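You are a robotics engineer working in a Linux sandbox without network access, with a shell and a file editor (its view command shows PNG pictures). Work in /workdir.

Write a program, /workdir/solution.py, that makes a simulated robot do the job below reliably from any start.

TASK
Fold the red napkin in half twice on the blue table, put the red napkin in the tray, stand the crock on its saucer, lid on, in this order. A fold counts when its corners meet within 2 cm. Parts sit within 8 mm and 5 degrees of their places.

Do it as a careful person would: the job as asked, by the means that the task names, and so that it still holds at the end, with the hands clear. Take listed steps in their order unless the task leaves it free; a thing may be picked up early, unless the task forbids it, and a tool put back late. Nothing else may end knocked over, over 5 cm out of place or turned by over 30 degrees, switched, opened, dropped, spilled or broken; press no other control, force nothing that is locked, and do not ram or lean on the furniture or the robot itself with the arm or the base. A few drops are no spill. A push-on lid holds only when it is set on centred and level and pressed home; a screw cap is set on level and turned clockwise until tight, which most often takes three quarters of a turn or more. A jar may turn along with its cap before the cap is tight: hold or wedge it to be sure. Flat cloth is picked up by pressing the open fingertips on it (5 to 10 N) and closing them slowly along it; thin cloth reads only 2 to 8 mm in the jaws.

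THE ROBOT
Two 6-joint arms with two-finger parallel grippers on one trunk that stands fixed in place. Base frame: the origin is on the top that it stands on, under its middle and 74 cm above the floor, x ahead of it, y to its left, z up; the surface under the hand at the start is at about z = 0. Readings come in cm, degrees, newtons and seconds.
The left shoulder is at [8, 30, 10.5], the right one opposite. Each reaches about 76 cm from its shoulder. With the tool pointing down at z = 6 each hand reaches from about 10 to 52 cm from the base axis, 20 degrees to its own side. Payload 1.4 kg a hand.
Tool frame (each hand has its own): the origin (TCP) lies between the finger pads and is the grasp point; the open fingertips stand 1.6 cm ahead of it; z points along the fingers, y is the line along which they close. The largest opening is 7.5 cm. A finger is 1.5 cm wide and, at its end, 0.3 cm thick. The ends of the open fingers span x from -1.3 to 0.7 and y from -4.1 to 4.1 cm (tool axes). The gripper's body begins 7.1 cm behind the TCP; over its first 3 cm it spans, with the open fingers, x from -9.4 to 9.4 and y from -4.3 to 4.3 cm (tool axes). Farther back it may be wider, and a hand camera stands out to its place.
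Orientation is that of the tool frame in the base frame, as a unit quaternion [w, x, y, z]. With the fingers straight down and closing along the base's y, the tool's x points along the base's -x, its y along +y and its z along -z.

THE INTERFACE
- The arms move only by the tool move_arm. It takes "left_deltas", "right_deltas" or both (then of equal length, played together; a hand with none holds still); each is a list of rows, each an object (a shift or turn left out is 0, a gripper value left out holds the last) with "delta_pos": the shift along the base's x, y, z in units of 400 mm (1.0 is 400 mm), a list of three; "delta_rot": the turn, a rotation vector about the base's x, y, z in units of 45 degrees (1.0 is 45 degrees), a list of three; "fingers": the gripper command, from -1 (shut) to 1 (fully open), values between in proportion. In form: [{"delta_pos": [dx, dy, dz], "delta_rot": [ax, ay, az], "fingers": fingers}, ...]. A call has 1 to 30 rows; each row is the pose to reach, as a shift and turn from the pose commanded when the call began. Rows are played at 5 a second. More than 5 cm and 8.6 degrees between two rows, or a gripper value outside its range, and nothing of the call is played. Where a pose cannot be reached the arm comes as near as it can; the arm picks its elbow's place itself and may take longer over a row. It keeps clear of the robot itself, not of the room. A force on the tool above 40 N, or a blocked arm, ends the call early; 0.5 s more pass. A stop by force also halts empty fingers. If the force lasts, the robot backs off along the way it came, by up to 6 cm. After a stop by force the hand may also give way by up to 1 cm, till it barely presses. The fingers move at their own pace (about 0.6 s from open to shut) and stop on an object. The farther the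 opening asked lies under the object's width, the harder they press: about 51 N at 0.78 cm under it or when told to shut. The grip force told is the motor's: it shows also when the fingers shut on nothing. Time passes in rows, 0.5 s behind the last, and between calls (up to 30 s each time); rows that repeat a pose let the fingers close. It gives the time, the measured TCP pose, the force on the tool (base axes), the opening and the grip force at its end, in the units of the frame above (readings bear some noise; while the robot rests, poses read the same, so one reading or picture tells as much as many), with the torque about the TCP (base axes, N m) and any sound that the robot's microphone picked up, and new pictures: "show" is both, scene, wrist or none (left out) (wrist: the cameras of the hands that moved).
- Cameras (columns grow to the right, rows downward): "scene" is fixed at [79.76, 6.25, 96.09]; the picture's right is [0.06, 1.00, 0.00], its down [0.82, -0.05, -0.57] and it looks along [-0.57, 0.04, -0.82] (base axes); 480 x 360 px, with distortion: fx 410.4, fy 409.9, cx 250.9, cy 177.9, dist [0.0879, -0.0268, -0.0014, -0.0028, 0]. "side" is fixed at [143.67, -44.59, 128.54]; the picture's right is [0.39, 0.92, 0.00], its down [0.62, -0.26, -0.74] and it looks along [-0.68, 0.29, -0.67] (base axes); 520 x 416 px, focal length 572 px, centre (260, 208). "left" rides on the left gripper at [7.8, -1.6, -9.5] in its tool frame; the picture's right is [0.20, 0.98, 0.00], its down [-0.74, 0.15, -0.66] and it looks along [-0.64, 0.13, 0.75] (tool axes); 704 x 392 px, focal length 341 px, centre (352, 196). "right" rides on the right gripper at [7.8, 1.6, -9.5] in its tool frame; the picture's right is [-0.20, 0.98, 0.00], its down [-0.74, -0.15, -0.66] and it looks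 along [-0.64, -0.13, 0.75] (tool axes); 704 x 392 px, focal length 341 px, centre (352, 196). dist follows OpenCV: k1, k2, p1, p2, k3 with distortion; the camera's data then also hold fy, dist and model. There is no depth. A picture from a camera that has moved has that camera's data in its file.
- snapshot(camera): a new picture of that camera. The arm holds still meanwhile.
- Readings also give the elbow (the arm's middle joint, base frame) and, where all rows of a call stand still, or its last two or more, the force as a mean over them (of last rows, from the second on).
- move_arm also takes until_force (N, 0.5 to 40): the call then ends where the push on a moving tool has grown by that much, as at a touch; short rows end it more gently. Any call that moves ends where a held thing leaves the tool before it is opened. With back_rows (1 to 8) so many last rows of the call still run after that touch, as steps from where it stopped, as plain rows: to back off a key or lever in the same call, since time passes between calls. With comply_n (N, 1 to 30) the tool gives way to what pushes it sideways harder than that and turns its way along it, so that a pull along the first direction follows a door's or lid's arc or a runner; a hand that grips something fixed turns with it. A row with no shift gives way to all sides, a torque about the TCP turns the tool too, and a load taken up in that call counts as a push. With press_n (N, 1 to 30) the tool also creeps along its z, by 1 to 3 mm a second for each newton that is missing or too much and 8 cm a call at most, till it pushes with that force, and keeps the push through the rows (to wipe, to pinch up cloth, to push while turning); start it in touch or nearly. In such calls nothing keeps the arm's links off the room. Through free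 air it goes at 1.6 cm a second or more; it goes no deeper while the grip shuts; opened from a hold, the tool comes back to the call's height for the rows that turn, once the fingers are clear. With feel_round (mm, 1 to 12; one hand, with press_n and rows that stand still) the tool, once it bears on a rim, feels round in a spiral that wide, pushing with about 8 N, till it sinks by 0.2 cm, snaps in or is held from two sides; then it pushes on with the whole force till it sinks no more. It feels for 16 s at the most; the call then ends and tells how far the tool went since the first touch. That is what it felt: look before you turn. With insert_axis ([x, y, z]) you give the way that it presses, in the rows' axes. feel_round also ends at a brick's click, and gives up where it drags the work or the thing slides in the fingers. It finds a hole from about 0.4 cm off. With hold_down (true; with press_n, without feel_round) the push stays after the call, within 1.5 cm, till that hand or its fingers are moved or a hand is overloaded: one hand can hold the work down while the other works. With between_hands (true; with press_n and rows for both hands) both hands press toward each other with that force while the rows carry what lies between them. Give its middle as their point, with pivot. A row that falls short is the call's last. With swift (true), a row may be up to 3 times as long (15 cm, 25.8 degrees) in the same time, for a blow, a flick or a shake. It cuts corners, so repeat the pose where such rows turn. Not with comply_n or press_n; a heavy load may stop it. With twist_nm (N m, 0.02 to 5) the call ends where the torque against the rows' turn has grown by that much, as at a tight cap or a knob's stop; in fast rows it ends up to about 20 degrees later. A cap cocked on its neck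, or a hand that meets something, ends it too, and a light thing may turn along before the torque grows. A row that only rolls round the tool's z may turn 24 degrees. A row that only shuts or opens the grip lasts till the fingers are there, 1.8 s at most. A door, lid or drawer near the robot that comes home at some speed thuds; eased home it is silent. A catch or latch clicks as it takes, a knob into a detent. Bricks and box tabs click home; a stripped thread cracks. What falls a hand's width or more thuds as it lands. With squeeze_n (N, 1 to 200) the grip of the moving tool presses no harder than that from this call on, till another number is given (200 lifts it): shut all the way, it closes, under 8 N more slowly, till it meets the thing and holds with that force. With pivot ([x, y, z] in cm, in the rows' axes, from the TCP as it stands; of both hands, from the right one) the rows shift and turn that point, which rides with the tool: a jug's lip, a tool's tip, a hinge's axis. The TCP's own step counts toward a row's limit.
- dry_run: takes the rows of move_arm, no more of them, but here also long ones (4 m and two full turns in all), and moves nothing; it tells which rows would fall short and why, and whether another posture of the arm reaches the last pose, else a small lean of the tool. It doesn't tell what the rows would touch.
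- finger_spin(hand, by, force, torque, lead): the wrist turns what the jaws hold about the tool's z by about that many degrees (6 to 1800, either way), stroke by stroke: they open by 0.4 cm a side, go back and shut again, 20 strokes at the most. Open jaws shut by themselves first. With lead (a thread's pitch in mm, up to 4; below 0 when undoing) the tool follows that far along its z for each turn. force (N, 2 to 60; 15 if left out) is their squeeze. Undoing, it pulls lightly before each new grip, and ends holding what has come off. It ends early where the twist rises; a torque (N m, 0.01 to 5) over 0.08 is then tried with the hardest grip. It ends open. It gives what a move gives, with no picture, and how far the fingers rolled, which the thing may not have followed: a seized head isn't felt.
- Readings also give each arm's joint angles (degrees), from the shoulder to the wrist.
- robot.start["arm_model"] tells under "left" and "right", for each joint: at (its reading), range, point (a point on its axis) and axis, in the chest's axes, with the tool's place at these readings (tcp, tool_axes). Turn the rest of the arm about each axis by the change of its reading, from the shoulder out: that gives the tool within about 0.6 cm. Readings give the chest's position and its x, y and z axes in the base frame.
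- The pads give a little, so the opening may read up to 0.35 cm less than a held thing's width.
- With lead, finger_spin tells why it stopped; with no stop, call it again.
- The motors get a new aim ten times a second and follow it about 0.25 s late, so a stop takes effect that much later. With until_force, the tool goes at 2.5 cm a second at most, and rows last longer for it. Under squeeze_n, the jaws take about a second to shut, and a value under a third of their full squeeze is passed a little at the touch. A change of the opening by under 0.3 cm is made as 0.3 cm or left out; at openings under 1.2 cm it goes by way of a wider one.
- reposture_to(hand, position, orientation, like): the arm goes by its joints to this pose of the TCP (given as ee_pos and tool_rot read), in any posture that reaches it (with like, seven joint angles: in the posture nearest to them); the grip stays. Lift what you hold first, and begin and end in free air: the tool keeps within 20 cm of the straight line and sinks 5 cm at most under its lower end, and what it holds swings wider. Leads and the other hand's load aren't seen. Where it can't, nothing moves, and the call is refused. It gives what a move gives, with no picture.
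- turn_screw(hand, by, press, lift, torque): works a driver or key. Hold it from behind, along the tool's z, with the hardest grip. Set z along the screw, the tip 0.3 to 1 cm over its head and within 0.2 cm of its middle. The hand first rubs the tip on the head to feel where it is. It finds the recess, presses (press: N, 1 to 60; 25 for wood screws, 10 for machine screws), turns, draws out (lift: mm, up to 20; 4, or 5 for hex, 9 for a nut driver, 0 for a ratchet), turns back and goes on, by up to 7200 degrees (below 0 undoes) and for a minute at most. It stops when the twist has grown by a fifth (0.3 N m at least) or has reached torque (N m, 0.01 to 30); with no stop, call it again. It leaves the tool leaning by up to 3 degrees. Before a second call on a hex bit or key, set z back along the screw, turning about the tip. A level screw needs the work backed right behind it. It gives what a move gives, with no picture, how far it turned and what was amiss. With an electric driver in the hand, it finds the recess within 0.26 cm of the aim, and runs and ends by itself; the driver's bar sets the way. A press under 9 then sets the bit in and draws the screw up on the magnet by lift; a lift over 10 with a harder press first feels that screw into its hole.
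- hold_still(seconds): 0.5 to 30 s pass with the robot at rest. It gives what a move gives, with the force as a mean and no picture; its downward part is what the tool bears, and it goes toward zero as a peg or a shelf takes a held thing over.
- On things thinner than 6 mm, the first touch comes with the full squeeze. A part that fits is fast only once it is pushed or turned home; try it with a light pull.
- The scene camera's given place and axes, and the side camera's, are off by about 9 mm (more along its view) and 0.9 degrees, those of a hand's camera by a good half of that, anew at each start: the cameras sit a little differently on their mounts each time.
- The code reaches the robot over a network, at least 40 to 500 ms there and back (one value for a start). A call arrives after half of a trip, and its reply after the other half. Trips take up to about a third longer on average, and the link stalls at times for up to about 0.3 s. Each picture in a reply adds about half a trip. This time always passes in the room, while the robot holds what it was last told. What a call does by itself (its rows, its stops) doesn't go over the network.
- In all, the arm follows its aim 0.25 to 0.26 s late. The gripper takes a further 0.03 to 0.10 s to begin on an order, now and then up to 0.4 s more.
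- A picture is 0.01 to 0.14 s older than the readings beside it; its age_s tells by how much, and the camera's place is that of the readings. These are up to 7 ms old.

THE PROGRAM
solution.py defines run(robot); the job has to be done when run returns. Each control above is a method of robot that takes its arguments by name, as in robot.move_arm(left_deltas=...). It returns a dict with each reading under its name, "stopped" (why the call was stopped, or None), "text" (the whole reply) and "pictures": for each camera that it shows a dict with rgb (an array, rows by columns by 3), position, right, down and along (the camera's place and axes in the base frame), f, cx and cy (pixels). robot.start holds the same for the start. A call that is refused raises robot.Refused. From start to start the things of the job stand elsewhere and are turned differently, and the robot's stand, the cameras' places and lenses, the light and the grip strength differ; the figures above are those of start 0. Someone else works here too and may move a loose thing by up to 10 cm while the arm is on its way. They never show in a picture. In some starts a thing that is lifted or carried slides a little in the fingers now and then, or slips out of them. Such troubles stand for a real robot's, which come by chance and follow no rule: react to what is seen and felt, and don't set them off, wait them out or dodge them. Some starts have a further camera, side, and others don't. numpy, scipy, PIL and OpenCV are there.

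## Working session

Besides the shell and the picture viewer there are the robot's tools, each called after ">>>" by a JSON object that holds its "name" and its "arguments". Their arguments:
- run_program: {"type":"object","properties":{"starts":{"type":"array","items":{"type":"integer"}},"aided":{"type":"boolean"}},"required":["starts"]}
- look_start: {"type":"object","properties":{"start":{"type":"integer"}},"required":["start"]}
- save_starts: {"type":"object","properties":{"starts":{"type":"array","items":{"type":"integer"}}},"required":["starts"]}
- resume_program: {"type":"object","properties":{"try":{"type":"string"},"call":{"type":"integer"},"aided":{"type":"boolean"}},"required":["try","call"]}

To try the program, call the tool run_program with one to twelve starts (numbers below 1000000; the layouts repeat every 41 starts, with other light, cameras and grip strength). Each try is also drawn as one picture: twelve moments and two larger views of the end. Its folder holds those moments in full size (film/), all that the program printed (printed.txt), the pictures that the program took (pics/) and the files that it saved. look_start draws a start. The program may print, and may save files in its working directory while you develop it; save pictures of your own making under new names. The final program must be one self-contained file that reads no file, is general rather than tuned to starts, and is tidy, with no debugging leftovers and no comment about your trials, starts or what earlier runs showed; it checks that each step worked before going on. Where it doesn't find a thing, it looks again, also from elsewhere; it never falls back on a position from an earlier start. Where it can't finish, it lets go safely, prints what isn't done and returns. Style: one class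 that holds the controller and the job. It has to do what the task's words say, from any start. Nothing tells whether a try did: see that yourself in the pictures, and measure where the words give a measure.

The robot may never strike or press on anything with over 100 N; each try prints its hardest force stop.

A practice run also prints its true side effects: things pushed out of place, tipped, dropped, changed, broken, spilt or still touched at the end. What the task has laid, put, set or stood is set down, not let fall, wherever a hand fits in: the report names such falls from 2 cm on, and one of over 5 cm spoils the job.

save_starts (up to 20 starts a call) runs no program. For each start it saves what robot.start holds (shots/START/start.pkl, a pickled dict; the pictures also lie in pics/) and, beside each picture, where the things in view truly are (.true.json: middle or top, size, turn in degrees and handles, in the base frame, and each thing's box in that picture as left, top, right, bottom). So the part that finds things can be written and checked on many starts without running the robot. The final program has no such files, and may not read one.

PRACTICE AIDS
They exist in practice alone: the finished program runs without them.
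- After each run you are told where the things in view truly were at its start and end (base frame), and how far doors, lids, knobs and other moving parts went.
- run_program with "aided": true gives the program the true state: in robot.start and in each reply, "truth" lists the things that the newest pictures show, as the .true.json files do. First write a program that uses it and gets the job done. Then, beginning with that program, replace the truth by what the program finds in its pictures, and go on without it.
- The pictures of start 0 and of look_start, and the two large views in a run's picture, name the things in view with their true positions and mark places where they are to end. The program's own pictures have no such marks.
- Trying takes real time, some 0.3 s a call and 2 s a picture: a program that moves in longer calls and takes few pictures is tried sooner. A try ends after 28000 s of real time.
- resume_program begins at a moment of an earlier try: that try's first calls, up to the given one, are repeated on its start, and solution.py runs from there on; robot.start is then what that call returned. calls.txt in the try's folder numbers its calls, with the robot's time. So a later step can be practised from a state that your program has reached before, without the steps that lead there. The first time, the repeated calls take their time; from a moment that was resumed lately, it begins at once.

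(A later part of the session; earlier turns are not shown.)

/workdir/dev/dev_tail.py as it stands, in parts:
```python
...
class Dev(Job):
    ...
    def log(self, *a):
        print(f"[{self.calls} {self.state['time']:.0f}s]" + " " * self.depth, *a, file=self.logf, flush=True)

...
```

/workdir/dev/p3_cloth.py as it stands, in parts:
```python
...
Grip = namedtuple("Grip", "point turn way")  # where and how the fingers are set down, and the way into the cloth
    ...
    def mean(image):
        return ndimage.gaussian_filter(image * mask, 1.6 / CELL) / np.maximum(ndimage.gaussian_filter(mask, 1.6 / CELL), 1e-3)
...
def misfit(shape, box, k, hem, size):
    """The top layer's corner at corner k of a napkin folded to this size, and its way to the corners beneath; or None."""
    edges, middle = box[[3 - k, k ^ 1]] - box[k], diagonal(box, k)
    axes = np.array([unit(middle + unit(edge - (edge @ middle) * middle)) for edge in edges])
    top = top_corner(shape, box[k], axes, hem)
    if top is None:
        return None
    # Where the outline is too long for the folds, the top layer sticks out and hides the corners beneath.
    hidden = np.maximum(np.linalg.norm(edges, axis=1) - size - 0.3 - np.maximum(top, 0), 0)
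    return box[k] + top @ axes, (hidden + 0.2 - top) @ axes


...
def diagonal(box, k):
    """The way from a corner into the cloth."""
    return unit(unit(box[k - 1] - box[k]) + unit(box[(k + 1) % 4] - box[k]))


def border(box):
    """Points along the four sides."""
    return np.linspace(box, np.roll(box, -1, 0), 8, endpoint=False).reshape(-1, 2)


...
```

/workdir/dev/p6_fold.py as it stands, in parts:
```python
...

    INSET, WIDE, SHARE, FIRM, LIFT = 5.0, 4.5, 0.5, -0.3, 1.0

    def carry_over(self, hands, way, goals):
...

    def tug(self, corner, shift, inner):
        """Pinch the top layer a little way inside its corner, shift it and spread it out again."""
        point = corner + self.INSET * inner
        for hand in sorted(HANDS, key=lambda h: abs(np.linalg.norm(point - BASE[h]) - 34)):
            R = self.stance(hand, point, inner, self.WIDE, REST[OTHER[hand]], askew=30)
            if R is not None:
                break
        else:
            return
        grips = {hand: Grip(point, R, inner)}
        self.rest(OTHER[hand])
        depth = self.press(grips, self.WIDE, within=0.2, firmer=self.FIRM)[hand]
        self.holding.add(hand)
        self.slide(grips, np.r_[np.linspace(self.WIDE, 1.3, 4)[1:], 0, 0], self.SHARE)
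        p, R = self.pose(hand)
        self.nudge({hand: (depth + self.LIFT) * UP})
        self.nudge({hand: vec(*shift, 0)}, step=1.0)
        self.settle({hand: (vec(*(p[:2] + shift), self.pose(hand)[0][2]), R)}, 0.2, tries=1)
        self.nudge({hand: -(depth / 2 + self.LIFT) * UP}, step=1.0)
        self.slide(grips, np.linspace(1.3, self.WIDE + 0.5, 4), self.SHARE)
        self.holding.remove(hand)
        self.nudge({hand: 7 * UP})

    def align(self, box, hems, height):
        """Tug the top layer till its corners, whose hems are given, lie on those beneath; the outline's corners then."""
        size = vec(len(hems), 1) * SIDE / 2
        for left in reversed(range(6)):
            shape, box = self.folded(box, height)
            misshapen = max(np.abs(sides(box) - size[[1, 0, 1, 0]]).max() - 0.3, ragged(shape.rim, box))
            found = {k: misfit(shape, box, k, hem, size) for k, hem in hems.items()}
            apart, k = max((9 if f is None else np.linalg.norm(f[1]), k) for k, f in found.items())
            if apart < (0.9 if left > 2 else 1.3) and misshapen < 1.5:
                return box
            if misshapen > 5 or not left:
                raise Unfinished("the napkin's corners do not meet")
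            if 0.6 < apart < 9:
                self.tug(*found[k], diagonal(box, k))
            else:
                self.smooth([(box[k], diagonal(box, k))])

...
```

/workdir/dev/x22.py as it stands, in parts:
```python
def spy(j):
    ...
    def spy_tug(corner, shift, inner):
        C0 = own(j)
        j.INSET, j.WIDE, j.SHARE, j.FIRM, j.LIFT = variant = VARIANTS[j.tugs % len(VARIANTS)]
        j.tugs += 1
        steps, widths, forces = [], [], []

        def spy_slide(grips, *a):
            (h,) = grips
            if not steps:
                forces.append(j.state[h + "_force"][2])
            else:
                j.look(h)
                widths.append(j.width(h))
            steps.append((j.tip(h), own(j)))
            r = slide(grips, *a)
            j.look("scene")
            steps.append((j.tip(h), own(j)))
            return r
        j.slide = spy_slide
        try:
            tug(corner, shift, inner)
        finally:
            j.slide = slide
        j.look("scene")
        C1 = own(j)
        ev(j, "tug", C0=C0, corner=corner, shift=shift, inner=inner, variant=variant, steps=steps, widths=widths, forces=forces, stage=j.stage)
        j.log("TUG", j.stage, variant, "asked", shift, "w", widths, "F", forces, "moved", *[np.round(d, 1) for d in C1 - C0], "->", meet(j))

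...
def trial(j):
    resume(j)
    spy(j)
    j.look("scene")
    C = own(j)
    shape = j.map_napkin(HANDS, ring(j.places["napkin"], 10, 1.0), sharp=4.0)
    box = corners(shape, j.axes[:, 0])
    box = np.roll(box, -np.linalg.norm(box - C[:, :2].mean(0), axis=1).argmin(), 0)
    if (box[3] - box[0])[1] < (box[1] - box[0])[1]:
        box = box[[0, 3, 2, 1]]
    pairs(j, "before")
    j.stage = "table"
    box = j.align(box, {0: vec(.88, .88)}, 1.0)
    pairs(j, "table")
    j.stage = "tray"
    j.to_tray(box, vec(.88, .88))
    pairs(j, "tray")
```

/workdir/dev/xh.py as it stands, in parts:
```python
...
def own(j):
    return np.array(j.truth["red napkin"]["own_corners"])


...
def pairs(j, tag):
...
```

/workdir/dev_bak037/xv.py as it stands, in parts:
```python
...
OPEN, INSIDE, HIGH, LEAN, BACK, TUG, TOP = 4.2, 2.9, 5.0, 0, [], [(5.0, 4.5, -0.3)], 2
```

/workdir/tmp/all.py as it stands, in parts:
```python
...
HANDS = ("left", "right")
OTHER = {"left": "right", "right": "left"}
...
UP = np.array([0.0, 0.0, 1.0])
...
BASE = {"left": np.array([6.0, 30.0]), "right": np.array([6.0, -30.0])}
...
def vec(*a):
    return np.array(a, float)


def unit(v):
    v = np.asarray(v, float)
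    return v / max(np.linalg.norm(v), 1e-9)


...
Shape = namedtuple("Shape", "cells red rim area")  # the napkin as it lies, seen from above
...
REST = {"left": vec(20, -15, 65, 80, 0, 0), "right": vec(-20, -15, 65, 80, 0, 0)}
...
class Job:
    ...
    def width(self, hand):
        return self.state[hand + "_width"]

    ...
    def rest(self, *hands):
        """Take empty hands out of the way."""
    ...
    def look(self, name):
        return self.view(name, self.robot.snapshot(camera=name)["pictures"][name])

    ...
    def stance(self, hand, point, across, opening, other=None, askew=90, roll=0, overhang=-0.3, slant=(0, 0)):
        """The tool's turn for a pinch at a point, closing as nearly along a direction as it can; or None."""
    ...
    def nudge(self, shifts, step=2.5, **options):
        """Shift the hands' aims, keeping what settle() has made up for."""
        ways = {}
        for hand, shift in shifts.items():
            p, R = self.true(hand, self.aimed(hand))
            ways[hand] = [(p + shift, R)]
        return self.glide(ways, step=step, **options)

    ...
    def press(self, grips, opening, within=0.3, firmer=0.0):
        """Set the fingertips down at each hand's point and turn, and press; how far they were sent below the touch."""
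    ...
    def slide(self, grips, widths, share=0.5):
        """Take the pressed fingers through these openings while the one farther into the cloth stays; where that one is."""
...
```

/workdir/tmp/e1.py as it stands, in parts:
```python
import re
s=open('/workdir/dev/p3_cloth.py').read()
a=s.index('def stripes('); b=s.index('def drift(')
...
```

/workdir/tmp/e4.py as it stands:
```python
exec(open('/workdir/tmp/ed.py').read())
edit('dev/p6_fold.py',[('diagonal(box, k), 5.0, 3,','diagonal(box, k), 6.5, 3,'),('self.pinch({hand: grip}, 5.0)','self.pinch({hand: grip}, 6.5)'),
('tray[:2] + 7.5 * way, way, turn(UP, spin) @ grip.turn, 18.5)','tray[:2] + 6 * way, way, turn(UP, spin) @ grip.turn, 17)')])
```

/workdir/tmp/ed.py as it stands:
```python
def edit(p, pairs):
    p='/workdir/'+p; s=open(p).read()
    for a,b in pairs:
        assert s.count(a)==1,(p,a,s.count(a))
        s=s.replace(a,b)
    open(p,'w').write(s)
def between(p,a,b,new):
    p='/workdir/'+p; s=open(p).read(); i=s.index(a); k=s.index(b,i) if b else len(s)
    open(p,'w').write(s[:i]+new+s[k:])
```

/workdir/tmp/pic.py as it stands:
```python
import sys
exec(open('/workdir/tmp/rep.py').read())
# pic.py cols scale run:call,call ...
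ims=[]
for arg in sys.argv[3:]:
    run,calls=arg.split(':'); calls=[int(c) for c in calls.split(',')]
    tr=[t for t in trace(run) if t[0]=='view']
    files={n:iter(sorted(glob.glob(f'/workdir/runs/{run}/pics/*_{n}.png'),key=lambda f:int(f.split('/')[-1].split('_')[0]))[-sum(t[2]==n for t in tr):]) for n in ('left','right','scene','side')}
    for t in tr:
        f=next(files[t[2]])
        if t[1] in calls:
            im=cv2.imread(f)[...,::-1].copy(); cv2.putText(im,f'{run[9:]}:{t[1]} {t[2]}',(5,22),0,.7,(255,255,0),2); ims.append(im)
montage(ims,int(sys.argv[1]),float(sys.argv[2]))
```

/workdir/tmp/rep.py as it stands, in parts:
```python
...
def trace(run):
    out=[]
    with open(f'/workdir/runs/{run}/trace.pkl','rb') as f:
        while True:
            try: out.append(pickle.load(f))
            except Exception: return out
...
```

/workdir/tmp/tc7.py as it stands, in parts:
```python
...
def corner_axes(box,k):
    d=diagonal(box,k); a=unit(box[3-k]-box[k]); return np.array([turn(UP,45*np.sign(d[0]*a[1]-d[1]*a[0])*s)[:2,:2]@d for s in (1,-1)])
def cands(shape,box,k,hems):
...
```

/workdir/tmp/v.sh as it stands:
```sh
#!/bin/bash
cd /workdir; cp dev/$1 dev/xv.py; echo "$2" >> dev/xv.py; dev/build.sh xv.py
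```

```bash
cd /workdir; for r in 027 028 029 030 031 032 033 034 035 036 037; do echo "== $r"; grep -h "variant\| P \|shut\|tug" runs/${r}_*/log.txt | cut -c1-150 | sed 's/^\[[0-9]* [0-9]*s\] *//' | grep -v "P before\|P lifted\|P held\|P back"; done; grep -n -A14 "def to_tray" dev_bak022/p6_fold.py | cut -c1-170
```

```text
== 027
P down (2.0, 2.5) [0.  0.  0.8] [1.6 1.  0.1] [1.8 1.6 0.2] [1.5 1.1 0.2] top 2.2
P pushed (2.0, 2.5) [0.  0.  0.8] [1.6 1.  0.1] [1.8 1.6 0.3] [1.5 1.1 0.2] top 2.2
shut left [32.23 11.64  2.18] lag [ 0.24 -0.12  0.26] F [-0.4, -0.1, 2.6] w 0.0
P shut (2.0, 2.5) [0.  0.  0.8] [1.6 1.  0.1] [1.8 1.6 0.2] [1.5 1.1 0.2] top 2.2
== 028
P pushed (1.9, 2.5) [0.  0.  0.8] [1.5 1.  0.1] [1.7 1.7 0.3] [1.4 1.1 0.2] top 2.2
shut left [32.75  8.91  2.21] lag [ 0.05 -0.16  0.4 ] F [-0.9, 0.0, 1.8] w 0.0
P shut (1.9, 2.4) [0.  0.  0.8] [1.5 1.  0.1] [1.7 1.6 0.3] [1.4 1.1 0.2] top 2.2
== 029
== 030
variant edge 7.5 7.5 6.0 0.5 1.3 5.0 30
== 031
variant corner 7.5 5.5 4.2 0.45 5.5 0.5 5.0 30
shut left [28.74  7.04  1.88] lag [-0.19  0.09  1.68] F [-5.4, 4.53, 8.78] w 0.39
P tray (3.0, 4.3) [0.  0.  1.4] [1.  1.1 0.7] [1.1 4.1 0.7] [-0.1  1.2  0.8] top 5.2
== 032
variant edge 7.5 7.5 6.0 0.45 7.5 0.5 5.0 30
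shut left [33.18  5.76  1.78] lag [-0.25  0.59  1.88] F [-4.74, 6.35, 7.21] w 0.86
P tray (2.6, 5.7) [0.  0.  1.5] [1.7 0.2 0.7] [3.  4.8 0.7] [1.8 2.5 0.7] top 2.8
== 033
variant edge 7.5 5.0 0.6 4.5 0
shut left [31.98 10.77  2.77] lag [-0.32  0.18 -0.68] F [0.0, -0.5, -1.5] w 0.16
P tray (6.8, 8.3) [0.  0.  1.4] [2.  0.4 0.7] [5.2 6.4 0.7] [1.2 0.8 0.8] top 3.9
== 034
variant 5.0 3.75 5.0 0 [(1.5, 2.8), (3, 2.2), (4.2, 1.5)] []
shut left [33.45  6.76  3.88] lag [-0.1   0.14  0.43] F [-4.9, 4.2, -1.7] w 0.18
P tray (4.6, 6.7) [0.  0.  1.4] [1.6 0.7 0.7] [4.4 5.  0.7] [1.7 1.3 0.7] top 4.2
== 035
variant 5.0 3.75 5.0 0 [] [(5.0, 3.5, -0.3)]
shut left [33.76  6.68  3.72] lag [0.04 0.23 0.38] F [-5.8, 4.4, -1.9] w 0.18
P tray (4.0, 5.5) [0.  0.  1.4] [1.9 0.4 0.7] [3.7 4.  0.7] [1.3 0.7 0.8] top 2.7
tug [-2.63 -3.63] force [4.2, 2.7, 8.2]
tug width 0.0
P pinched (2.7, 3.5) [0.  0.  1.3] [1.8 0.5 0.7] [0.9 3.4 1.1] [1.4 0.8 0.8] top 2.7
P moved (1.6, 2.4) [0.  0.  1.3] [1.8 0.4 0.7] [1.7 1.6 1.7] [1.4 0.7 0.8] top 2.9
P tugged (1.7, 2.4) [0.  0.  1.3] [1.9 0.2 0.7] [2.  1.3 1.7] [1.6 0.5 0.8] top 2.8
== 036
variant 3.5 2.2 5.0 0 [] [(5.0, 4.5, -0.3)]
shut left [33.22  8.75  3.45] lag [0.04 0.54 0.01] F [-7.6, 5.9, -2.2] w 0.0
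== 037
variant 4.2 2.9 5.0 0 [] [(5.0, 4.5, -0.3)]
shut left [33.28  7.41  3.55] lag [0. 0. 0.] F [0.2, 0.5, -0.4] w 0.0
92:    def to_tray(self, box):
93-        """Take the quartered napkin by its last fold and lay it in the middle of the tray."""
94-        hand = self.nearer_hand("tray")
95-        self.rest(OTHER[hand])
96-        self.locate("tray", hand)
97-        tray, out = self.places["tray"], square_to(box[[1, 2]], box[1] - box[0])[1]
98-        grip = self.spine_grip(hand, box[[1, 2]].mean(0) - SIDE / 4 * out, out)
99-        if grip is None:
100-            raise Unfinished("the folded napkin is out of reach")
101-        options = []
102-        for way in (turn(UP, tray[2] + 90 * k)[:2, 0] for k in range(4)):
103-            for x in (vec(-way[1], way[0], 0), vec(way[1], -way[0], 0)):
104-                stops = self.landing(tray[:2] + (SIDE / 4 - 4) * way, way, x)
105-                options.append((self.strain(hand, stops) + abs(wrap(heading(x) - heading(grip.turn[:, 0]))) / 5, len(options), stops, way))
106-        _, _, stops, way = min(options)
```

```bash
cd /workdir; cat > tmp/tc10.py <<'EOF'
exec(open('/workdir/tmp/tc7.py').read().split("if __name__")[0])
run=sys.argv[1]
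for t in trace(run):
    if t[0]=='shape': last=Shape(*t[2])
    if t[0]=='ev' and t[2]=='misfit':
        d=t[3]; c,ax=cands(last,d['box'],d['k'],d['hem']); print(t[1],'true',ax@(d['C'][int(sys.argv[2]),:2]-d['box'][d['k']]))
        for p,S in sorted(c,key=lambda c:c[0].sum())[:7]: print('    ',p,np.round(S,2).tolist())
EOF
timeout 100 python3 tmp/tc10.py 038_start1804 2 | sed -n 17,48p; rm -f tmp/m.png; python3 tmp/pic.py 2 0.9 038_start1804:$(ls runs/038_start1804/pics | grep left | sed 's/_.*//; s/^0*//' | awk '$1>50' | head -4 | tr '\n' ',' | sed 's/,$//'); ls runs/038_start1804/pics | tr '\n' ' '
```

```text
54 true [ 3.2 -0.3]
     [ 0.9 -2.1] [0.49, 0.68, 0.01, 0.78, 12.75, -4.0]
     [-1.2  0.4] [0.04, 0.82, 0.37, 0.79, 5.81, -4.0]
     [ 1.1 -0.0] [0.69, 0.6, 0.78, 0.78, 0.75, 0.0]
     [ 3.5 -2.2] [0.65, 0.72, 0.07, 0.8, 10.06, 0.0]
     [-1.3  2.7] [0.07, 0.54, 0.66, 0.52, 3.62, -4.0]
     [ 1.4  1.6] [-0.11, 0.83, 0.77, 0.65, 0.0, 8.0]
     [ 3.4 -0.4] [0.65, 0.85, 0.77, 0.83, 0.06, 4.0]
76 true [ 2.7 -0.1]
     [ 0.4 -2.2] [0.19, 0.62, 0.05, 0.75, 12.25, 0.0]
     [-1.9  0.6] [0.05, 0.73, 0.37, 0.69, 8.06, -8.0]
     [ 0.5  0.1] [0.59, 0.55, 0.72, 0.68, 0.56, 0.0]
     [-1.8  2.4] [0.09, 0.41, 0.61, 0.5, 6.69, -4.0]
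     [ 3.3 -2.4] [0.6, 0.73, 0.08, 0.78, 10.06, 8.0]
     [ 0.3  2.1] [0.22, 0.4, 0.63, 0.54, 0.0, 0.0]
     [ 2.8  0.0] [0.45, 0.79, 0.82, 0.78, -0.0, 4.0]
96 true [ 2.2 -0.8]
     [ 0.6 -1.5] [-0.05, 0.79, 0.4, 0.61, 6.38, 16.0]
     [ 2.2 -2.6] [0.39, 0.29, 0.03, 0.39, 10.94, 4.0]
     [ 0.0  1.0] [-0.08, 0.89, 0.52, 0.57, 2.0, 12.0]
     [ 3.6 -2.3] [0.14, 0.6, 0.04, 0.71, 10.5, 0.0]
     [ 1.9 -0.4] [0.62, 0.47, 0.4, 0.46, 0.0, 4.0]
     [-0.8  3.4] [0.04, 0.91, 0.58, 0.77, 4.31, 8.0]
     [ 1.7  1.4] [0.68, 0.74, 0.4, 0.59, 0.0, 8.0]
116 true [ 2.1 -0.1]
     [ 0.4 -2.9] [0.02, 0.66, 0.05, 0.67, 17.69, 12.0]
     [-0.0 -0.9] [0.02, 0.79, 0.62, 0.7, 10.62, 12.0]
     [ 2.4 -2.4] [0.68, 0.68, 0.02, 0.73, 10.88, 8.0]
     [-0.8  2.1] [0.08, 0.6, 0.72, 0.62, 8.38, 4.0]
     [ 1.9 -0.2] [0.76, 0.83, 0.68, 0.85, 0.0, 8.0]
     [ 4.6 -2.2] [0.67, 0.63, 0.0, 0.72, 11.38, 8.0]
     [ 1.4  2.3] [0.52, 0.72, 0.88, 0.81, 0.0, 4.0]
241_right.json 241_right.png 242_scene.json 242_scene.png 244_left.json 244_left.png 245_scene.json 245_scene.png 247_right.json 247_right.png 249_right.json 249_right.png 251_left.json 251_left.png 252_scene.json 252_scene.png 254_right.json 254_right.png 263_scene.json 263_scene.png 268_left.json 268_left.png 270_scene.json 270_scene.png 272_scene.json 272_scene.png 274_left.json 274_left.png 275_scene.json 275_scene.png 277_right.json 277_right.png 280_left.json 280_left.png 293_left.json 293_left.png 294_scene.json 294_scene.png 296_left.json 296_left.png 302_scene.json 302_scene.png 307_left.json 307_left.png 309_scene.json 309_scene.png 311_scene.json 311_scene.png 313_left.json 313_left.png 314_scene.json 314_scene.png 316_left.json 316_left.png 318_left.json 318_left.png 326_scene.json 326_scene.png 331_left.json 331_left.png 333_scene.json 333_scene.png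 335_scene.json 335_scene.png 337_left.json 337_left.png 338_scene.json 338_scene.png 344_scene.json 344_scene.png 349_left.json 349_left.png 351_scene.json 351_scene.png 353_scene.json 353_scene.png 355_left.json 355_left.png 356_scene.json 356_scene.png 358_left.json 358_left.png Traceback (most recent call last):
  File "/workdir/tmp/pic.py", line 13, in <module>
    montage(ims,int(sys.argv[1]),float(sys.argv[2]))
    ~~~~~~~^^^^^^^^^^^^^^^^^^^^^^^^^^^^^^^^^^^^^^^^^
  File "<string>", line 31, in montage
ValueError: max() iterable argument is empty
```

View /workdir/tmp/m.png

```text
The path /workdir/tmp/m.png does not exist. Please provide a valid path.
```

```bash
cd /workdir; rm -f tmp/m.png; python3 - <<'EOF'
import cv2,numpy as np
ims=[cv2.imread(f'runs/038_start1804/pics/{n}_left.png') for n in (293,296,313,316,318,337)]
cv2.imwrite('tmp/m.png',np.vstack([np.hstack(ims[i:i+2]) for i in (0,2,4)]))
EOF
```

```text
(no output)
```

View /workdir/tmp/m.png

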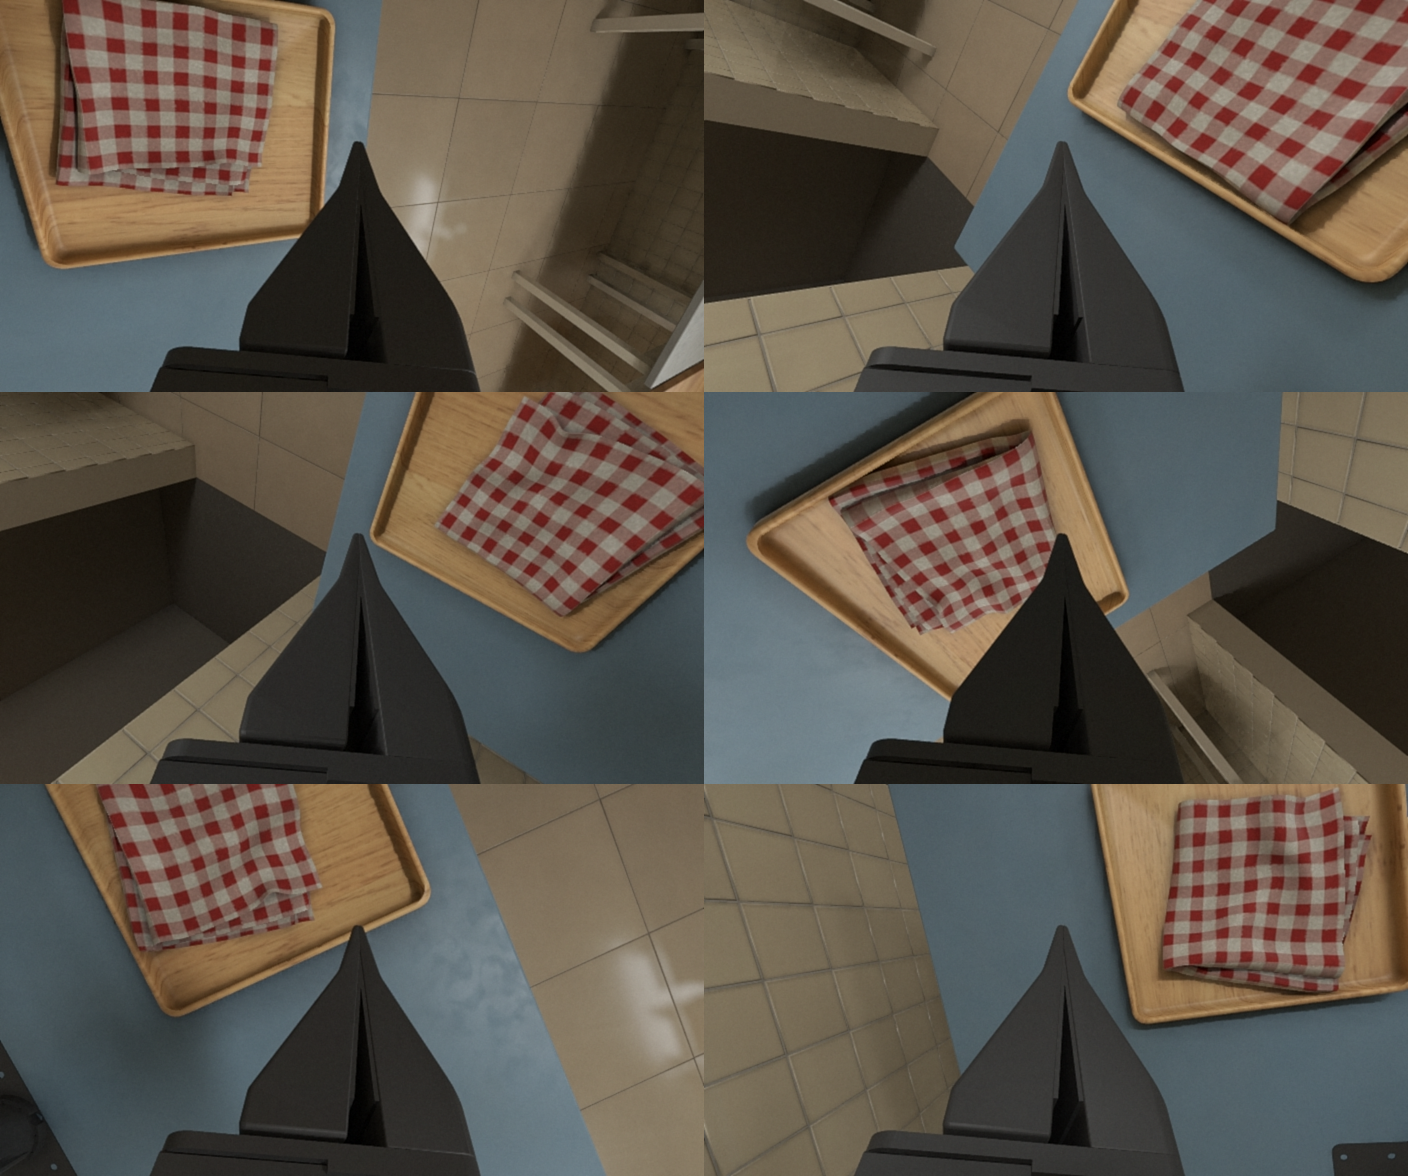

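```bash
cd /workdir; python3 - <<'EOF'
exec(open('tmp/ed.py').read())
edit('dev/p6_fold.py',[('    INSET, WIDE, SHARE, FIRM, LIFT = 5.0, 4.5, 0.5, -0.3, 1.0\n','    INSET, WIDE, MORE, FIRM = 2.0, 7.0, 0.3, 0.0\n'),
('self.tug(*found[k], diagonal(box, k))','self.tug(*found[k], corner_axes(box, k))')])
between('dev/p6_fold.py','    def tug(self','    def align(','''    def tug(self, corner, shift, axes):
        """Shift the top layer's corner: the pressed fingers take a step, one after the other, so one always holds the rest."""
        way = unit(shift)
        point = corner + (self.INSET + self.WIDE / 2 * np.abs(axes @ way)) @ axes
        for hand in sorted(HANDS, key=lambda h: abs(np.linalg.norm(point - BASE[h]) - 34)):
            R = self.stance(hand, point, way, self.WIDE, REST[OTHER[hand]], askew=20)
            if R is not None:
                widths = np.linspace(self.WIDE, self.WIDE - min(np.linalg.norm(shift) + self.MORE, 3.8), 4)
                self.rest(OTHER[hand])
                depth = self.press({hand: Grip(point, R, way)}, self.WIDE, within=0.2, firmer=self.FIRM)[hand]
                self.slide({hand: Grip(point, R, way)}, widths[1:])
                self.slide({hand: Grip(point, R, -way)}, widths[-2::-1])
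                self.nudge({hand: (6 + depth) * UP})
                return

''')
edit('dev/p3_cloth.py',[('''    edges, middle = box[[3 - k, k ^ 1]] - box[k], diagonal(box, k)
    axes = np.array([unit(middle + unit(edge - (edge @ middle) * middle)) for edge in edges])
''','''    axes = corner_axes(box, k)
'''),('np.linalg.norm(edges, axis=1) - size','np.linalg.norm(box[[3 - k, k ^ 1]] - box[k], axis=1) - size'),
('def border(box):','''def corner_axes(box, k):
    """Two directions, square to each other, along the sides from corner k to corner 3 - k and to its other neighbour."""
    middle = diagonal(box, k)
    return np.array([unit(middle + unit(edge - (edge @ middle) * middle)) for edge in box[[3 - k, k ^ 1]] - box[k]])


def border(box):''')])
edit('dev/x22.py',[('j.INSET, j.WIDE, j.SHARE, j.FIRM, j.LIFT = variant','j.INSET, j.WIDE, j.MORE, j.FIRM = variant'),
('''            else:
                j.look(h)
                widths.append(j.width(h))
''','''            j.look(h)
            widths.append(j.width(h))
'''),
('''        return r
    plain = misfit''','''        if TRUTH:
            C = own(j)[:, :2]
            r = C[TOP], np.delete(C, TOP, 0).mean(0) - C[TOP]
            j.log("MISFIT true", r[1])
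        return r
    plain = misfit'''),
('''    box = j.align(box, {0: vec(.88, .88)}, 1.0)
    pairs(j, "table")
''','''    if TABLE:
        box = j.align(box, {0: vec(.88, .88)}, 1.0)
        pairs(j, "table")
'''),
])
EOF
tmp/v.sh x22.py 'VARIANTS, TRUTH, TOP, TABLE = [(2.0, 7.0, 0.3, 0.0)], True, 2, False'
```

```text
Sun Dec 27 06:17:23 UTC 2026
import ok
```

>>> {"name": "resume_program", "arguments": {"try": "026_start1804", "call": 206, "aided": true}}

```text
start 1804: the program ran to its end; ended at 401 s after 114 calls; force stops 0; side effects: none; picture: runs/039_start1804/film.png
truly, at the start (base frame, cm): red napkin middle [37.9, 9.1, 2.0], its own corners [[44.2, 6.7, 0.1], [40.2, 15.4, 0.1], [29.0, 13.9, 0.2], [40.5, 4.3, 2.8]], 18% lying open; blue table top [19.5, 10.0, 0.0], turned 90.0 degrees; tray tray top [38.0, 45.0, 0.6], turned 90.0 degrees; saucer middle [38.6, -16.1, 0.8], turned 8.0 degrees; soup crock middle [27.6, -35.5, 3.3], turned 54.0 degrees; crock lid middle [14.9, -9.9, 2.0], turned -35.0 degrees; tray middle [38.0, 45.0, 1.1], turned 90.0 degrees
truly, at the end (base frame, cm): red napkin middle [34.2, 42.9, 1.0], its own corners [[37.4, 33.6, 1.4], [39.2, 33.6, 0.7], [39.9, 34.4, 1.0], [39.4, 33.6, 0.7]], 26% lying open; blue table top [19.5, 10.0, 0.0], turned 90.0 degrees; tray tray top [38.0, 45.0, 0.6], turned 90.0 degrees; saucer middle [38.6, -16.1, 0.8], turned 8.0 degrees; soup crock middle [27.6, -35.5, 3.3], turned 54.0 degrees; crock lid middle [14.9, -9.9, 2.0], turned -35.0 degrees; tray middle [38.0, 45.0, 1.1], turned 90.0 degrees
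[8 287s] P before (2.0, 2.5) [0.  0.  0.8] [1.6 1.  0.1] [1.8 1.6 0.2] [1.5 1.1 0.2] top 2.2
[29 320s]  MISFIT tray 0 [-1.97 -3.22] (3.3, 5.1)
[29 320s]  MISFIT true [-2.5  -3.17]
[41 331s]  TUG tray (2.0, 7.0, 0.3, 0.0) asked [-2.5  -3.17] w [7.02, 3.22] F [9.8] moved [-1.5 -1.6 -0.1] [-1.5 -1.7  0. ] [-1.9 -1.8  0.4] [-1.5 -1.7  0. ] -> (3.1, 4.7)
[46 337s]  MISFIT tray 0 [ 2.7  -1.68] (3.1, 4.7)
[46 337s]  MISFIT true [-2.1  -3.03]
[58 349s]  TUG tray (2.0, 7.0, 0.3, 0.0) asked [-2.1  -3.03] w [7.02, 3.02] F [9.0] moved [-1.8 -2.   0.1] [-1.7 -2.1  0. ] [-1.8 -2.3 -0.2] [-1.7 -2.2  0. ] -> (2.9, 4.5)
[65 357s]  MISFIT tray 0 [ 4.34 -2.45] (2.9, 4.5)
[65 357s]  MISFIT true [-2.03 -2.83]
[78 368s]  TUG tray (2.0, 7.0, 0.3, 0.0) asked [-2.03 -2.83] w [6.97, 2.94] F [8.6] moved [-1.8 -1.7  0. ] [-1.8 -1.9  0. ] [-1.7 -2.3  0.1] [-1.8 -1.9  0. ] -> (2.6, 4.2)
[83 374s]  MISFIT tray 0 [ 2.79 -1.6 ] (2.6, 4.2)
[83 374s]  MISFIT true [-2.13 -2.37]
[95 386s]  TUG tray (2.0, 7.0, 0.3, 0.0) asked [-2.13 -2.37] w [6.99, 3.28] F [9.7] moved [-1.2 -0.9  0. ] [-1.1 -1.   0. ] [-1.2 -1.8 -0.3] [-1.1 -1.1  0. ] -> (2.0, 3.7)
[98 388s]  MISFIT tray 0 [-0.68 -1.39] (2.0, 3.7)
[98 388s]  MISFIT true [-2.07 -1.57]
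[111 399s]  TUG tray (2.0, 7.0, 0.3, 0.0) asked [-2.07 -1.57] w [7.02, 4.03] F [9.1] moved [-0.6 -0.2  0. ] [-0.5 -0.2  0. ] [-1.4 -1.   0.3] [-0.6 -0.3  0. ] -> (1.9, 2.7)
[114 401s]  MISFIT tray 0 [-0.37 -0.66] (1.9, 2.7)
[114 401s]  MISFIT true [-1.23 -0.8 ]
[114 401s]  X to_tray the napkin's corners do not meet

EXC
```

```bash
cd /workdir; cat > tmp/g7.py <<'EOF'
exec(open('/workdir/tmp/rep.py').read())
np.set_printoptions(precision=1,suppress=True,linewidth=200,floatmode='fixed',sign=' ')
for run in sorted(glob.glob('/workdir/runs/'+sys.argv[1])):
  for t in trace(run.split('/')[-1]):
    if t[0]=='ev' and t[2]=='tug':
        d=t[3]; print(t[1],'asked',d['shift']); top=int(sys.argv[2]); p0=d['steps'][0][0]
        for p,C in d['steps']+[(p0,d['C'])]: print('    tip',p-p0*(1,1,0),'top',(C-d['C0'])[top],'low',np.delete(C-d['C0'],top,0).mean(0))
EOF
timeout 100 python3 tmp/g7.py '039*' 2 | head -24;  rm -f tmp/m.png; python3 - <<'EOF'
import cv2,numpy as np,glob
f=sorted(glob.glob('runs/039_start1804/pics/*_left.png')); print([x[-12:-9] for x in f])
f=[x for x in f if int(x[-12:-9])>=238][:6]
ims=[cv2.imread(n) for n in f]
cv2.imwrite('tmp/m.png',np.vstack([np.hstack(ims[i:i+2]) for i in (0,2)]))
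EOF
```

```text
41 asked [-2.5 -3.2]
    tip [ 0.0  0.0  0.7] top [ 0.0  0.0  0.0] low [ 0.0  0.0  0.0]
    tip [-0.7 -0.9  0.7] top [-0.1  1.3  1.0] low [ 0.3  0.6 -0.0]
    tip [-0.7 -0.9  0.7] top [-0.1  1.3  1.0] low [ 0.3  0.6 -0.0]
    tip [-0.6 -1.2  1.0] top [-0.9 -0.5  0.4] low [-0.7 -1.1 -0.0]
    tip [ 0.0  0.0  0.7] top [-1.9 -1.8  0.4] low [-1.5 -1.7 -0.0]
58 asked [-2.1 -3.0]
    tip [ 0.0  0.0  0.7] top [ 0.0  0.0  0.0] low [ 0.0  0.0  0.0]
    tip [-0.7 -1.0  0.7] top [ 0.1  0.9  0.2] low [ 0.3  0.7 -0.0]
    tip [-0.7 -1.0  0.7] top [ 0.1  0.9  0.2] low [ 0.3  0.7 -0.0]
    tip [-0.7 -1.6  1.0] top [-0.9 -1.4 -0.1] low [-0.9 -1.5  0.0]
    tip [ 0.0  0.0  0.7] top [-1.8 -2.3 -0.2] low [-1.7 -2.1  0.0]
78 asked [-2.0 -2.8]
    tip [ 0.0  0.0  0.7] top [-0.1  0.2 -0.2] low [ 0.0  0.0 -0.0]
    tip [-0.8 -1.0  0.7] top [ 0.3  1.3 -0.2] low [ 0.4  0.8  0.0]
    tip [-0.8 -1.0  0.7] top [ 0.3  1.3 -0.2] low [ 0.4  0.8  0.0]
    tip [-0.8 -1.6  1.0] top [-1.0 -1.4  0.0] low [-1.1 -1.5  0.0]
    tip [ 0.0  0.0  0.7] top [-1.7 -2.3  0.1] low [-1.8 -1.8  0.0]
95 asked [-2.1 -2.4]
    tip [ 0.0  0.0  0.7] top [ 0.0  0.1 -0.1] low [ 0.0  0.0  0.0]
    tip [-0.6 -0.6  0.8] top [ 0.4  0.9  0.7] low [ 0.5  0.9  0.0]
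    tip [-0.6 -0.6  0.8] top [ 0.4  0.9  0.7] low [ 0.5  0.9  0.0]
    tip [-0.5 -0.8  1.1] top [-0.5 -1.1 -0.3] low [-0.6 -0.6  0.0]
    tip [ 0.0  0.0  0.7] top [-1.2 -1.8 -0.3] low [-1.1 -1.0  0.0]
['244', '253', '267', '270', '272', '277', '280', '286', '289', '294', '297', '303', '306', '308', '314', '317', '323', '326', '331', '334', '340', '347', '350', '356']
```

View /workdir/tmp/m.png

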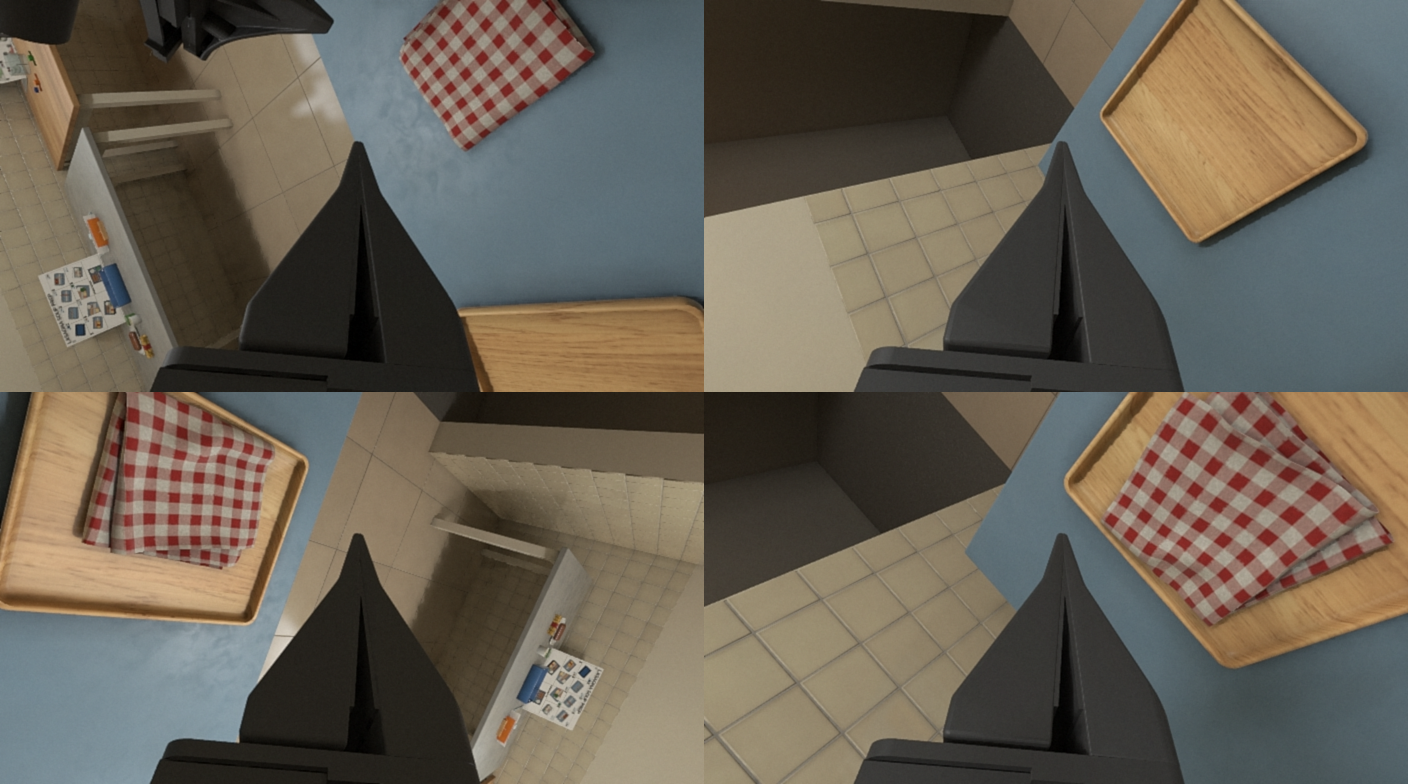

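```bash
cd /workdir; for b in 022 024 025; do echo "=== $b"; ls dev_bak$b | tr '\n' ' '; done; sed -n '/def spine_grip/,/def square_up\|def shove\|def fold_again/p' dev_bak025/p6_fold.py | head -40 | cut -c1-160;  sed -n '/def to_tray/,/def fold_and_store/p' dev_bak025/p6_fold.py | cut -c1-160; grep -h "FOLD2\|TRAY" runs/02[345]_*/log.txt | cut -c1-60 | head -40
```

```text
=== 022
a_core.py b_exp.py build.sh dev_tail.py main.py p1_geom.py p2_vision.py p3_cloth.py p4_base.py p5_spread.py p6_fold.py p7_crock.py p8_job.py res.py x1.py x10.py x11.py x12.py x13.py x2.py x3.py x4.py x5.py x6.py x7.py x8.py x9.py xh.py === 024
a_core.py b_exp.py build.sh dev_tail.py main.py p1_geom.py p2_vision.py p3_cloth.py p4_base.py p5_spread.py p6_fold.py p7_crock.py p8_job.py res.py x1.py x10.py x11.py x12.py x13.py x14.py x15.py x2.py x3.py x4.py x5.py x6.py x7.py x8.py x9.py xh.py === 025
a_core.py b_exp.py build.sh dev_tail.py main.py p1_geom.py p2_vision.py p3_cloth.py p4_base.py p5_spread.py p6_fold.py p7_crock.py p8_job.py res.py x1.py x10.py x11.py x12.py x13.py x14.py x15.py x16.py x2.py x3.py x4.py x5.py x6.py x7.py x8.py x9.py xh.py     def to_tray(self, box):
        """Take the quartered napkin by the corner where its folds cross and lay it in the middle of the tray."""
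        hand = self.bearer(box[2])
        self.rest(OTHER[hand])
        self.locate("tray", hand)
        tray, k = self.places["tray"], self.CORNER
        grip = self.edge_grip(hand, box[k] + 0.5 * diagonal(box, k), diagonal(box, k), 6.5, 3, other=REST[OTHER[hand]], askew=20)
        if grip is None:
            raise Unfinished("the folded napkin is out of reach")
        options = []
        for way in (turn(UP, tray[2] + 45 + 90 * n)[:2, 0] for n in range(4)):
            spin = wrap(heading(way) - heading(-grip.way))
            stops = self.landing(tray[:2] + 6 * way, way, turn(UP, spin) @ grip.turn, 17)
            options.append((self.strain({hand: stops}) + abs(spin) / 5, len(options), stops, way))
        _, _, stops, way = min(options)
        self.pinch({hand: grip}, 6.5)
        if self.width(hand) <= 0.11:
            raise Unfinished("the folded napkin could not be pinched")
        self.lay({hand: stops})
        box = self.quartered(tray[:2], tray[:2] + (11, 0, -11)[k] * way, 1.6)
        if distance_to("tray", tray, box).max() > -0.6:
            raise Unfinished("the napkin did not get into the tray")
        return box
[192 322s] FOLD2 (2.9, 3.0)
[234 334s] FOLD2 (2.1, 3.5)
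[141 219s] FOLD2 (2.8, 5.1)
[257 357s] FOLD2 (3.3, 5.4)
```

```bash
cd /workdir; for r in runs/02[3456]_*; do grep -h -A12 "> to_tray" $r/log.txt | grep "pinch \| P \|X " | cut -c1-190 | sed "s|^|${r:5:3}_${r:14} |"; done | head -70
```

```text
025_1579 [285 408s]  pinch left [32.6, -10.6] at [32.2  -7.55  0.35] op 6.5 y [0.2, -1.0, -0.1] z [-0.0, 0.1, -1.0] w 0.18 corner 1 at 0.8
025_1579 [287 408s]  P pinched (4.3, 5.1) [0.  0.  1.7] [1.9 0.4 1. ] [ 3.3 -3.6  0.1] [0.1 0.  0.9] top 2.3
025_1579 [291 424s]   P held (25.6, 27.5) 1-2 [-18.8 -17.1] z 0.3 -2.6 at [54.3 25.8] 0-3 [-0.1  0.8] z 2.9 2.4 at [29.4 34.6] top 4.6
025_1579 [301 437s]  P lies (25.6, 28.2) 1-2 [-18.8 -17.1] z 0.3 -2.6 at [54.3 25.8] 0-3 [0.8 0. ] z 2.0 0.7 at [28.4 36. ] top 4.6
026_1804 [215 293s]  pinch left [33.3, 9.4] at [33.86  7.12  0.23] op 5.0 y [-0.2, 1.0, -0.1] z [0.0, -0.1, -1.0] w 0.18 corner 2 at 14.0
026_1804 [217 293s]  P pinched (2.0, 3.7) [0.  0.  0.8] [1.5 1.  0.1] [1.8 3.1 0.1] [1.3 1.2 0.2] top 4.0
026_1804 [219 299s]  P held (4.0, 5.3) [0.  0.  1.6] [2.  0.3 0.7] [3.3 4.1 0.7] [1.1 0.7 0.8] top 4.7
026_1804 [223 303s]  P released (4.0, 5.4) [0.  0.  1.6] [2.  0.3 0.7] [3.4 4.1 0.7] [1.1 0.6 0.8] top 3.4
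026_1804 [233 316s]   P stroked (4.1, 5.5) [0.  0.  1.6] [1.9 0.4 0.7] [3.3 4.3 0.7] [1.1 0.7 0.8] top 2.7
026_1806 [252 356s]  pinch left [35.0, 9.0] at [35.21  6.64  0.15] op 5.0 y [-0.1, 1.0, -0.1] z [0.0, -0.1, -1.0] w 0.18 corner 2 at 13.6
026_1806 [254 356s]  P pinched (1.6, 1.8) [0.  0.  0.5] [-0.5 -0.8  0.1] [-0.5  0.1  0.5] [-1.  -1.4  0.1] top 4.3
026_1806 [256 362s]  P held (3.6, 3.7) [0.  0.  0.7] [-1.6 -3.2  0.7] [-1.6 -1.7  1.1] [-2.4 -2.8  0.8] top 4.6
026_1806 [260 365s]  P released (3.6, 3.6) [0.  0.  0.7] [-1.6 -3.2  0.7] [-1.6 -1.7  1.1] [-2.4 -2.7  0.8] top 2.8
026_1807 [218 290s]  pinch left [35.7, 7.1] at [36.33  4.76  0.08] op 5.0 y [-0.2, 1.0, -0.1] z [0.0, -0.1, -1.0] w 0.28 corner 2 at 13.3
026_1807 [220 290s]  P pinched (1.1, 2.0) [0. 0. 1.] [ 0.5 -1.   1.1] [-0.2  0.6  0.2] [-0.2  0.   0.2] top 5.1
026_1807 [222 295s]  P held (1.1, 1.4) [0.  0.  1.8] [ 0.1 -1.   2.2] [ 0.4 -0.8  1. ] [ 0.3 -1.2  1.1] top 5.3
026_1807 [226 298s]  P released (1.0, 1.4) [0.  0.  1.8] [ 0.1 -0.9  2.2] [ 0.4 -0.7  1. ] [ 0.3 -1.2  1.1] top 2.8
026_1807 [238 314s]   P stroked (0.6, 1.3) [0.  0.  1.8] [-0.1 -0.5  2.2] [ 0.3 -0.3  1. ] [ 0.2 -0.8  1.1] top 2.7
026_1809 [300 434s]  pinch left [40.5, 16.5] at [40.88 13.94  0.02] op 5.0 y [-0.1, 1.0, -0.1] z [0.0, -0.1, -1.0] w 0.17 corner 2 at 13.5
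026_1809 [302 434s]  P pinched (1.6, 2.1) [0.  0.  0.7] [0.2 0.4 0.7] [0.7 1.9 0.9] [-0.2  0.   0.8] top 5.6
026_1809 [304 440s]  P held (3.7, 4.5) [0.  0.  2.5] [0.6 0.5 2.2] [2.5 3.5 1.1] [-0.2  0.2  2.6] top 5.4
026_1809 [308 444s]  P released (3.7, 4.5) [0.  0.  2.5] [0.6 0.5 2.2] [2.5 3.4 1. ] [-0.2  0.2  2.6] top 3.7
026_1809 [319 458s]   P stroked (2.6, 4.0) [0.  0.  3.8] [0.4 0.3 2.4] [2.6 0.9 1.2] [-0.2  1.   4.1] top 4.1
026_1813 [230 331s]  pinch left [30.9, -6.7] at [30.77 -9.29  0.34] op 5.0 y [0.1, 1.0, -0.1] z [-0.0, -0.1, -1.0] w 0.24 corner 3 at 13.0
026_1813 [232 331s]  P pinched (1.7, 2.3) [0.  0.  0.1] [0.5 0.6 0.5] [ 0.2 -1.1  0.6] [0.5 1.1 0.2] top 6.0
026_1813 [234 338s]  P held (1.9, 3.2) [0.  0.  0.7] [1.3 2.9 1. ] [1.3 1.1 1.2] [0.  1.9 0.7] top 6.6
026_1813 [238 341s]  P released (1.9, 3.1) [0.  0.  0.7] [1.2 2.8 1. ] [1.3 1.2 1.3] [0.  1.9 0.7] top 3.0
026_1813 [250 355s]   P stroked (1.8, 2.9) [0.  0.  0.7] [1.4 2.5 1. ] [1.3 1.1 1.3] [0.1 1.8 0.7] top 2.7
026_1815 [246 343s]  pinch left [31.3, -3.1] at [30.77 -5.44  0.34] op 5.0 y [0.2, 1.0, -0.1] z [-0.0, -0.1, -1.0] w 0.94 corner 3 at 13.3
026_1815 [248 343s]  P pinched (1.1, 2.2) [0.  0.  0.1] [1.9 0.3 0.1] [ 1.4 -0.6  0.5] [-0.2  0.8  0.2] top 3.7
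026_1815 [250 349s]  P held (2.1, 3.5) [0.  0.  0.7] [2.4 2.5 0.7] [1.5 1.  1.9] [-0.4  0.8  1.1] top 4.7
026_1815 [254 352s]  P released (2.1, 3.4) [0.  0.  0.7] [2.4 2.4 0.7] [1.5 0.9 1.9] [-0.5  0.8  1.1] top 3.3
026_1815 [266 368s]   P stroked (2.0, 3.2) [0.  0.  0.7] [2.3 2.2 0.7] [1.5 0.8 1.8] [-0.4  0.7  1.1] top 2.7
026_1817 [242 331s]  pinch left [38.5, 18.1] at [39.28 15.77  0.19] op 5.0 y [-0.3, 1.0, -0.1] z [0.0, -0.1, -1.0] w 0.24 corner 1 at 13.4
026_1817 [244 331s]  P pinched (1.5, 1.9) [0.  0.  0.1] [-0.4  1.4  0.9] [-0.2 -0.1  0.6] [-1.1 -0.3  0.5] top 3.7
026_1817 [246 336s]  P held (2.1, 3.4) [0.  0.  0.7] [0.3 3.3 1.3] [-0.1  1.2  1.1] [-1.1  0.9  1.3] top 5.0
026_1817 [250 340s]  P released (2.1, 3.3) [0.  0.  0.7] [0.4 3.2 1.3] [-0.1  1.2  1.1] [-1.1  0.9  1.3] top 3.2
026_1817 [262 354s]   P stroked (1.6, 2.4) [0.  0.  0.7] [0.4 1.5 1.1] [-0.2 -0.1  1. ] [-1.3 -0.2  1.1] top 3.3
026_1826 [255 400s]  pinch left [29.0, 6.4] at [29.1   3.94  0.09] op 5.0 y [0.0, 1.0, -0.1] z [-0.0, -0.1, -1.0] w 0.15 corner 2 at 14.2
026_1826 [257 400s]  P pinched (2.8, 4.6) [0.  0.  0.8] [1.8 0.6 0.8] [3.8 2.5 0.3] [1.6 0.3 1.3] top 4.4
026_1826 [259 406s]  P held (6.8, 8.3) [0.  0.  1.6] [1.5 0.9 1.5] [4.  7.2 0.7] [1.1 0.6 2.3] top 4.9
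026_1826 [263 410s]  P released (6.7, 8.2) [0.  0.  1.6] [1.5 0.9 1.5] [4.  7.1 0.7] [1.1 0.6 2.3] top 4.1
026_1834 [263 381s]  pinch left [28.7, -5.9] at [28.48 -8.27  0.31] op 5.0 y [0.0, 1.0, -0.1] z [-0.0, -0.1, -1.0] w 0.17 corner 0 at 14.0
026_1834 [265 381s]  P pinched (1.3, 2.1) [0.  0.  0.6] [-0.1 -1.9  1.6] [ 0.3 -1.8  0.8] [ 0.2 -1.3  0.5] top 3.3
026_1834 [267 387s]  P held (3.7, 4.0) [0. 0. 1.] [-0.9 -3.5  2.7] [-0.5 -3.8  1.9] [-0.6 -3.7  1.1] top 4.2
026_1834 [271 391s]  P released (3.2, 3.5) [0. 0. 1.] [-1.1 -2.9  2.7] [-0.7 -3.2  1.9] [-0.8 -3.1  1.2] top 3.8
```

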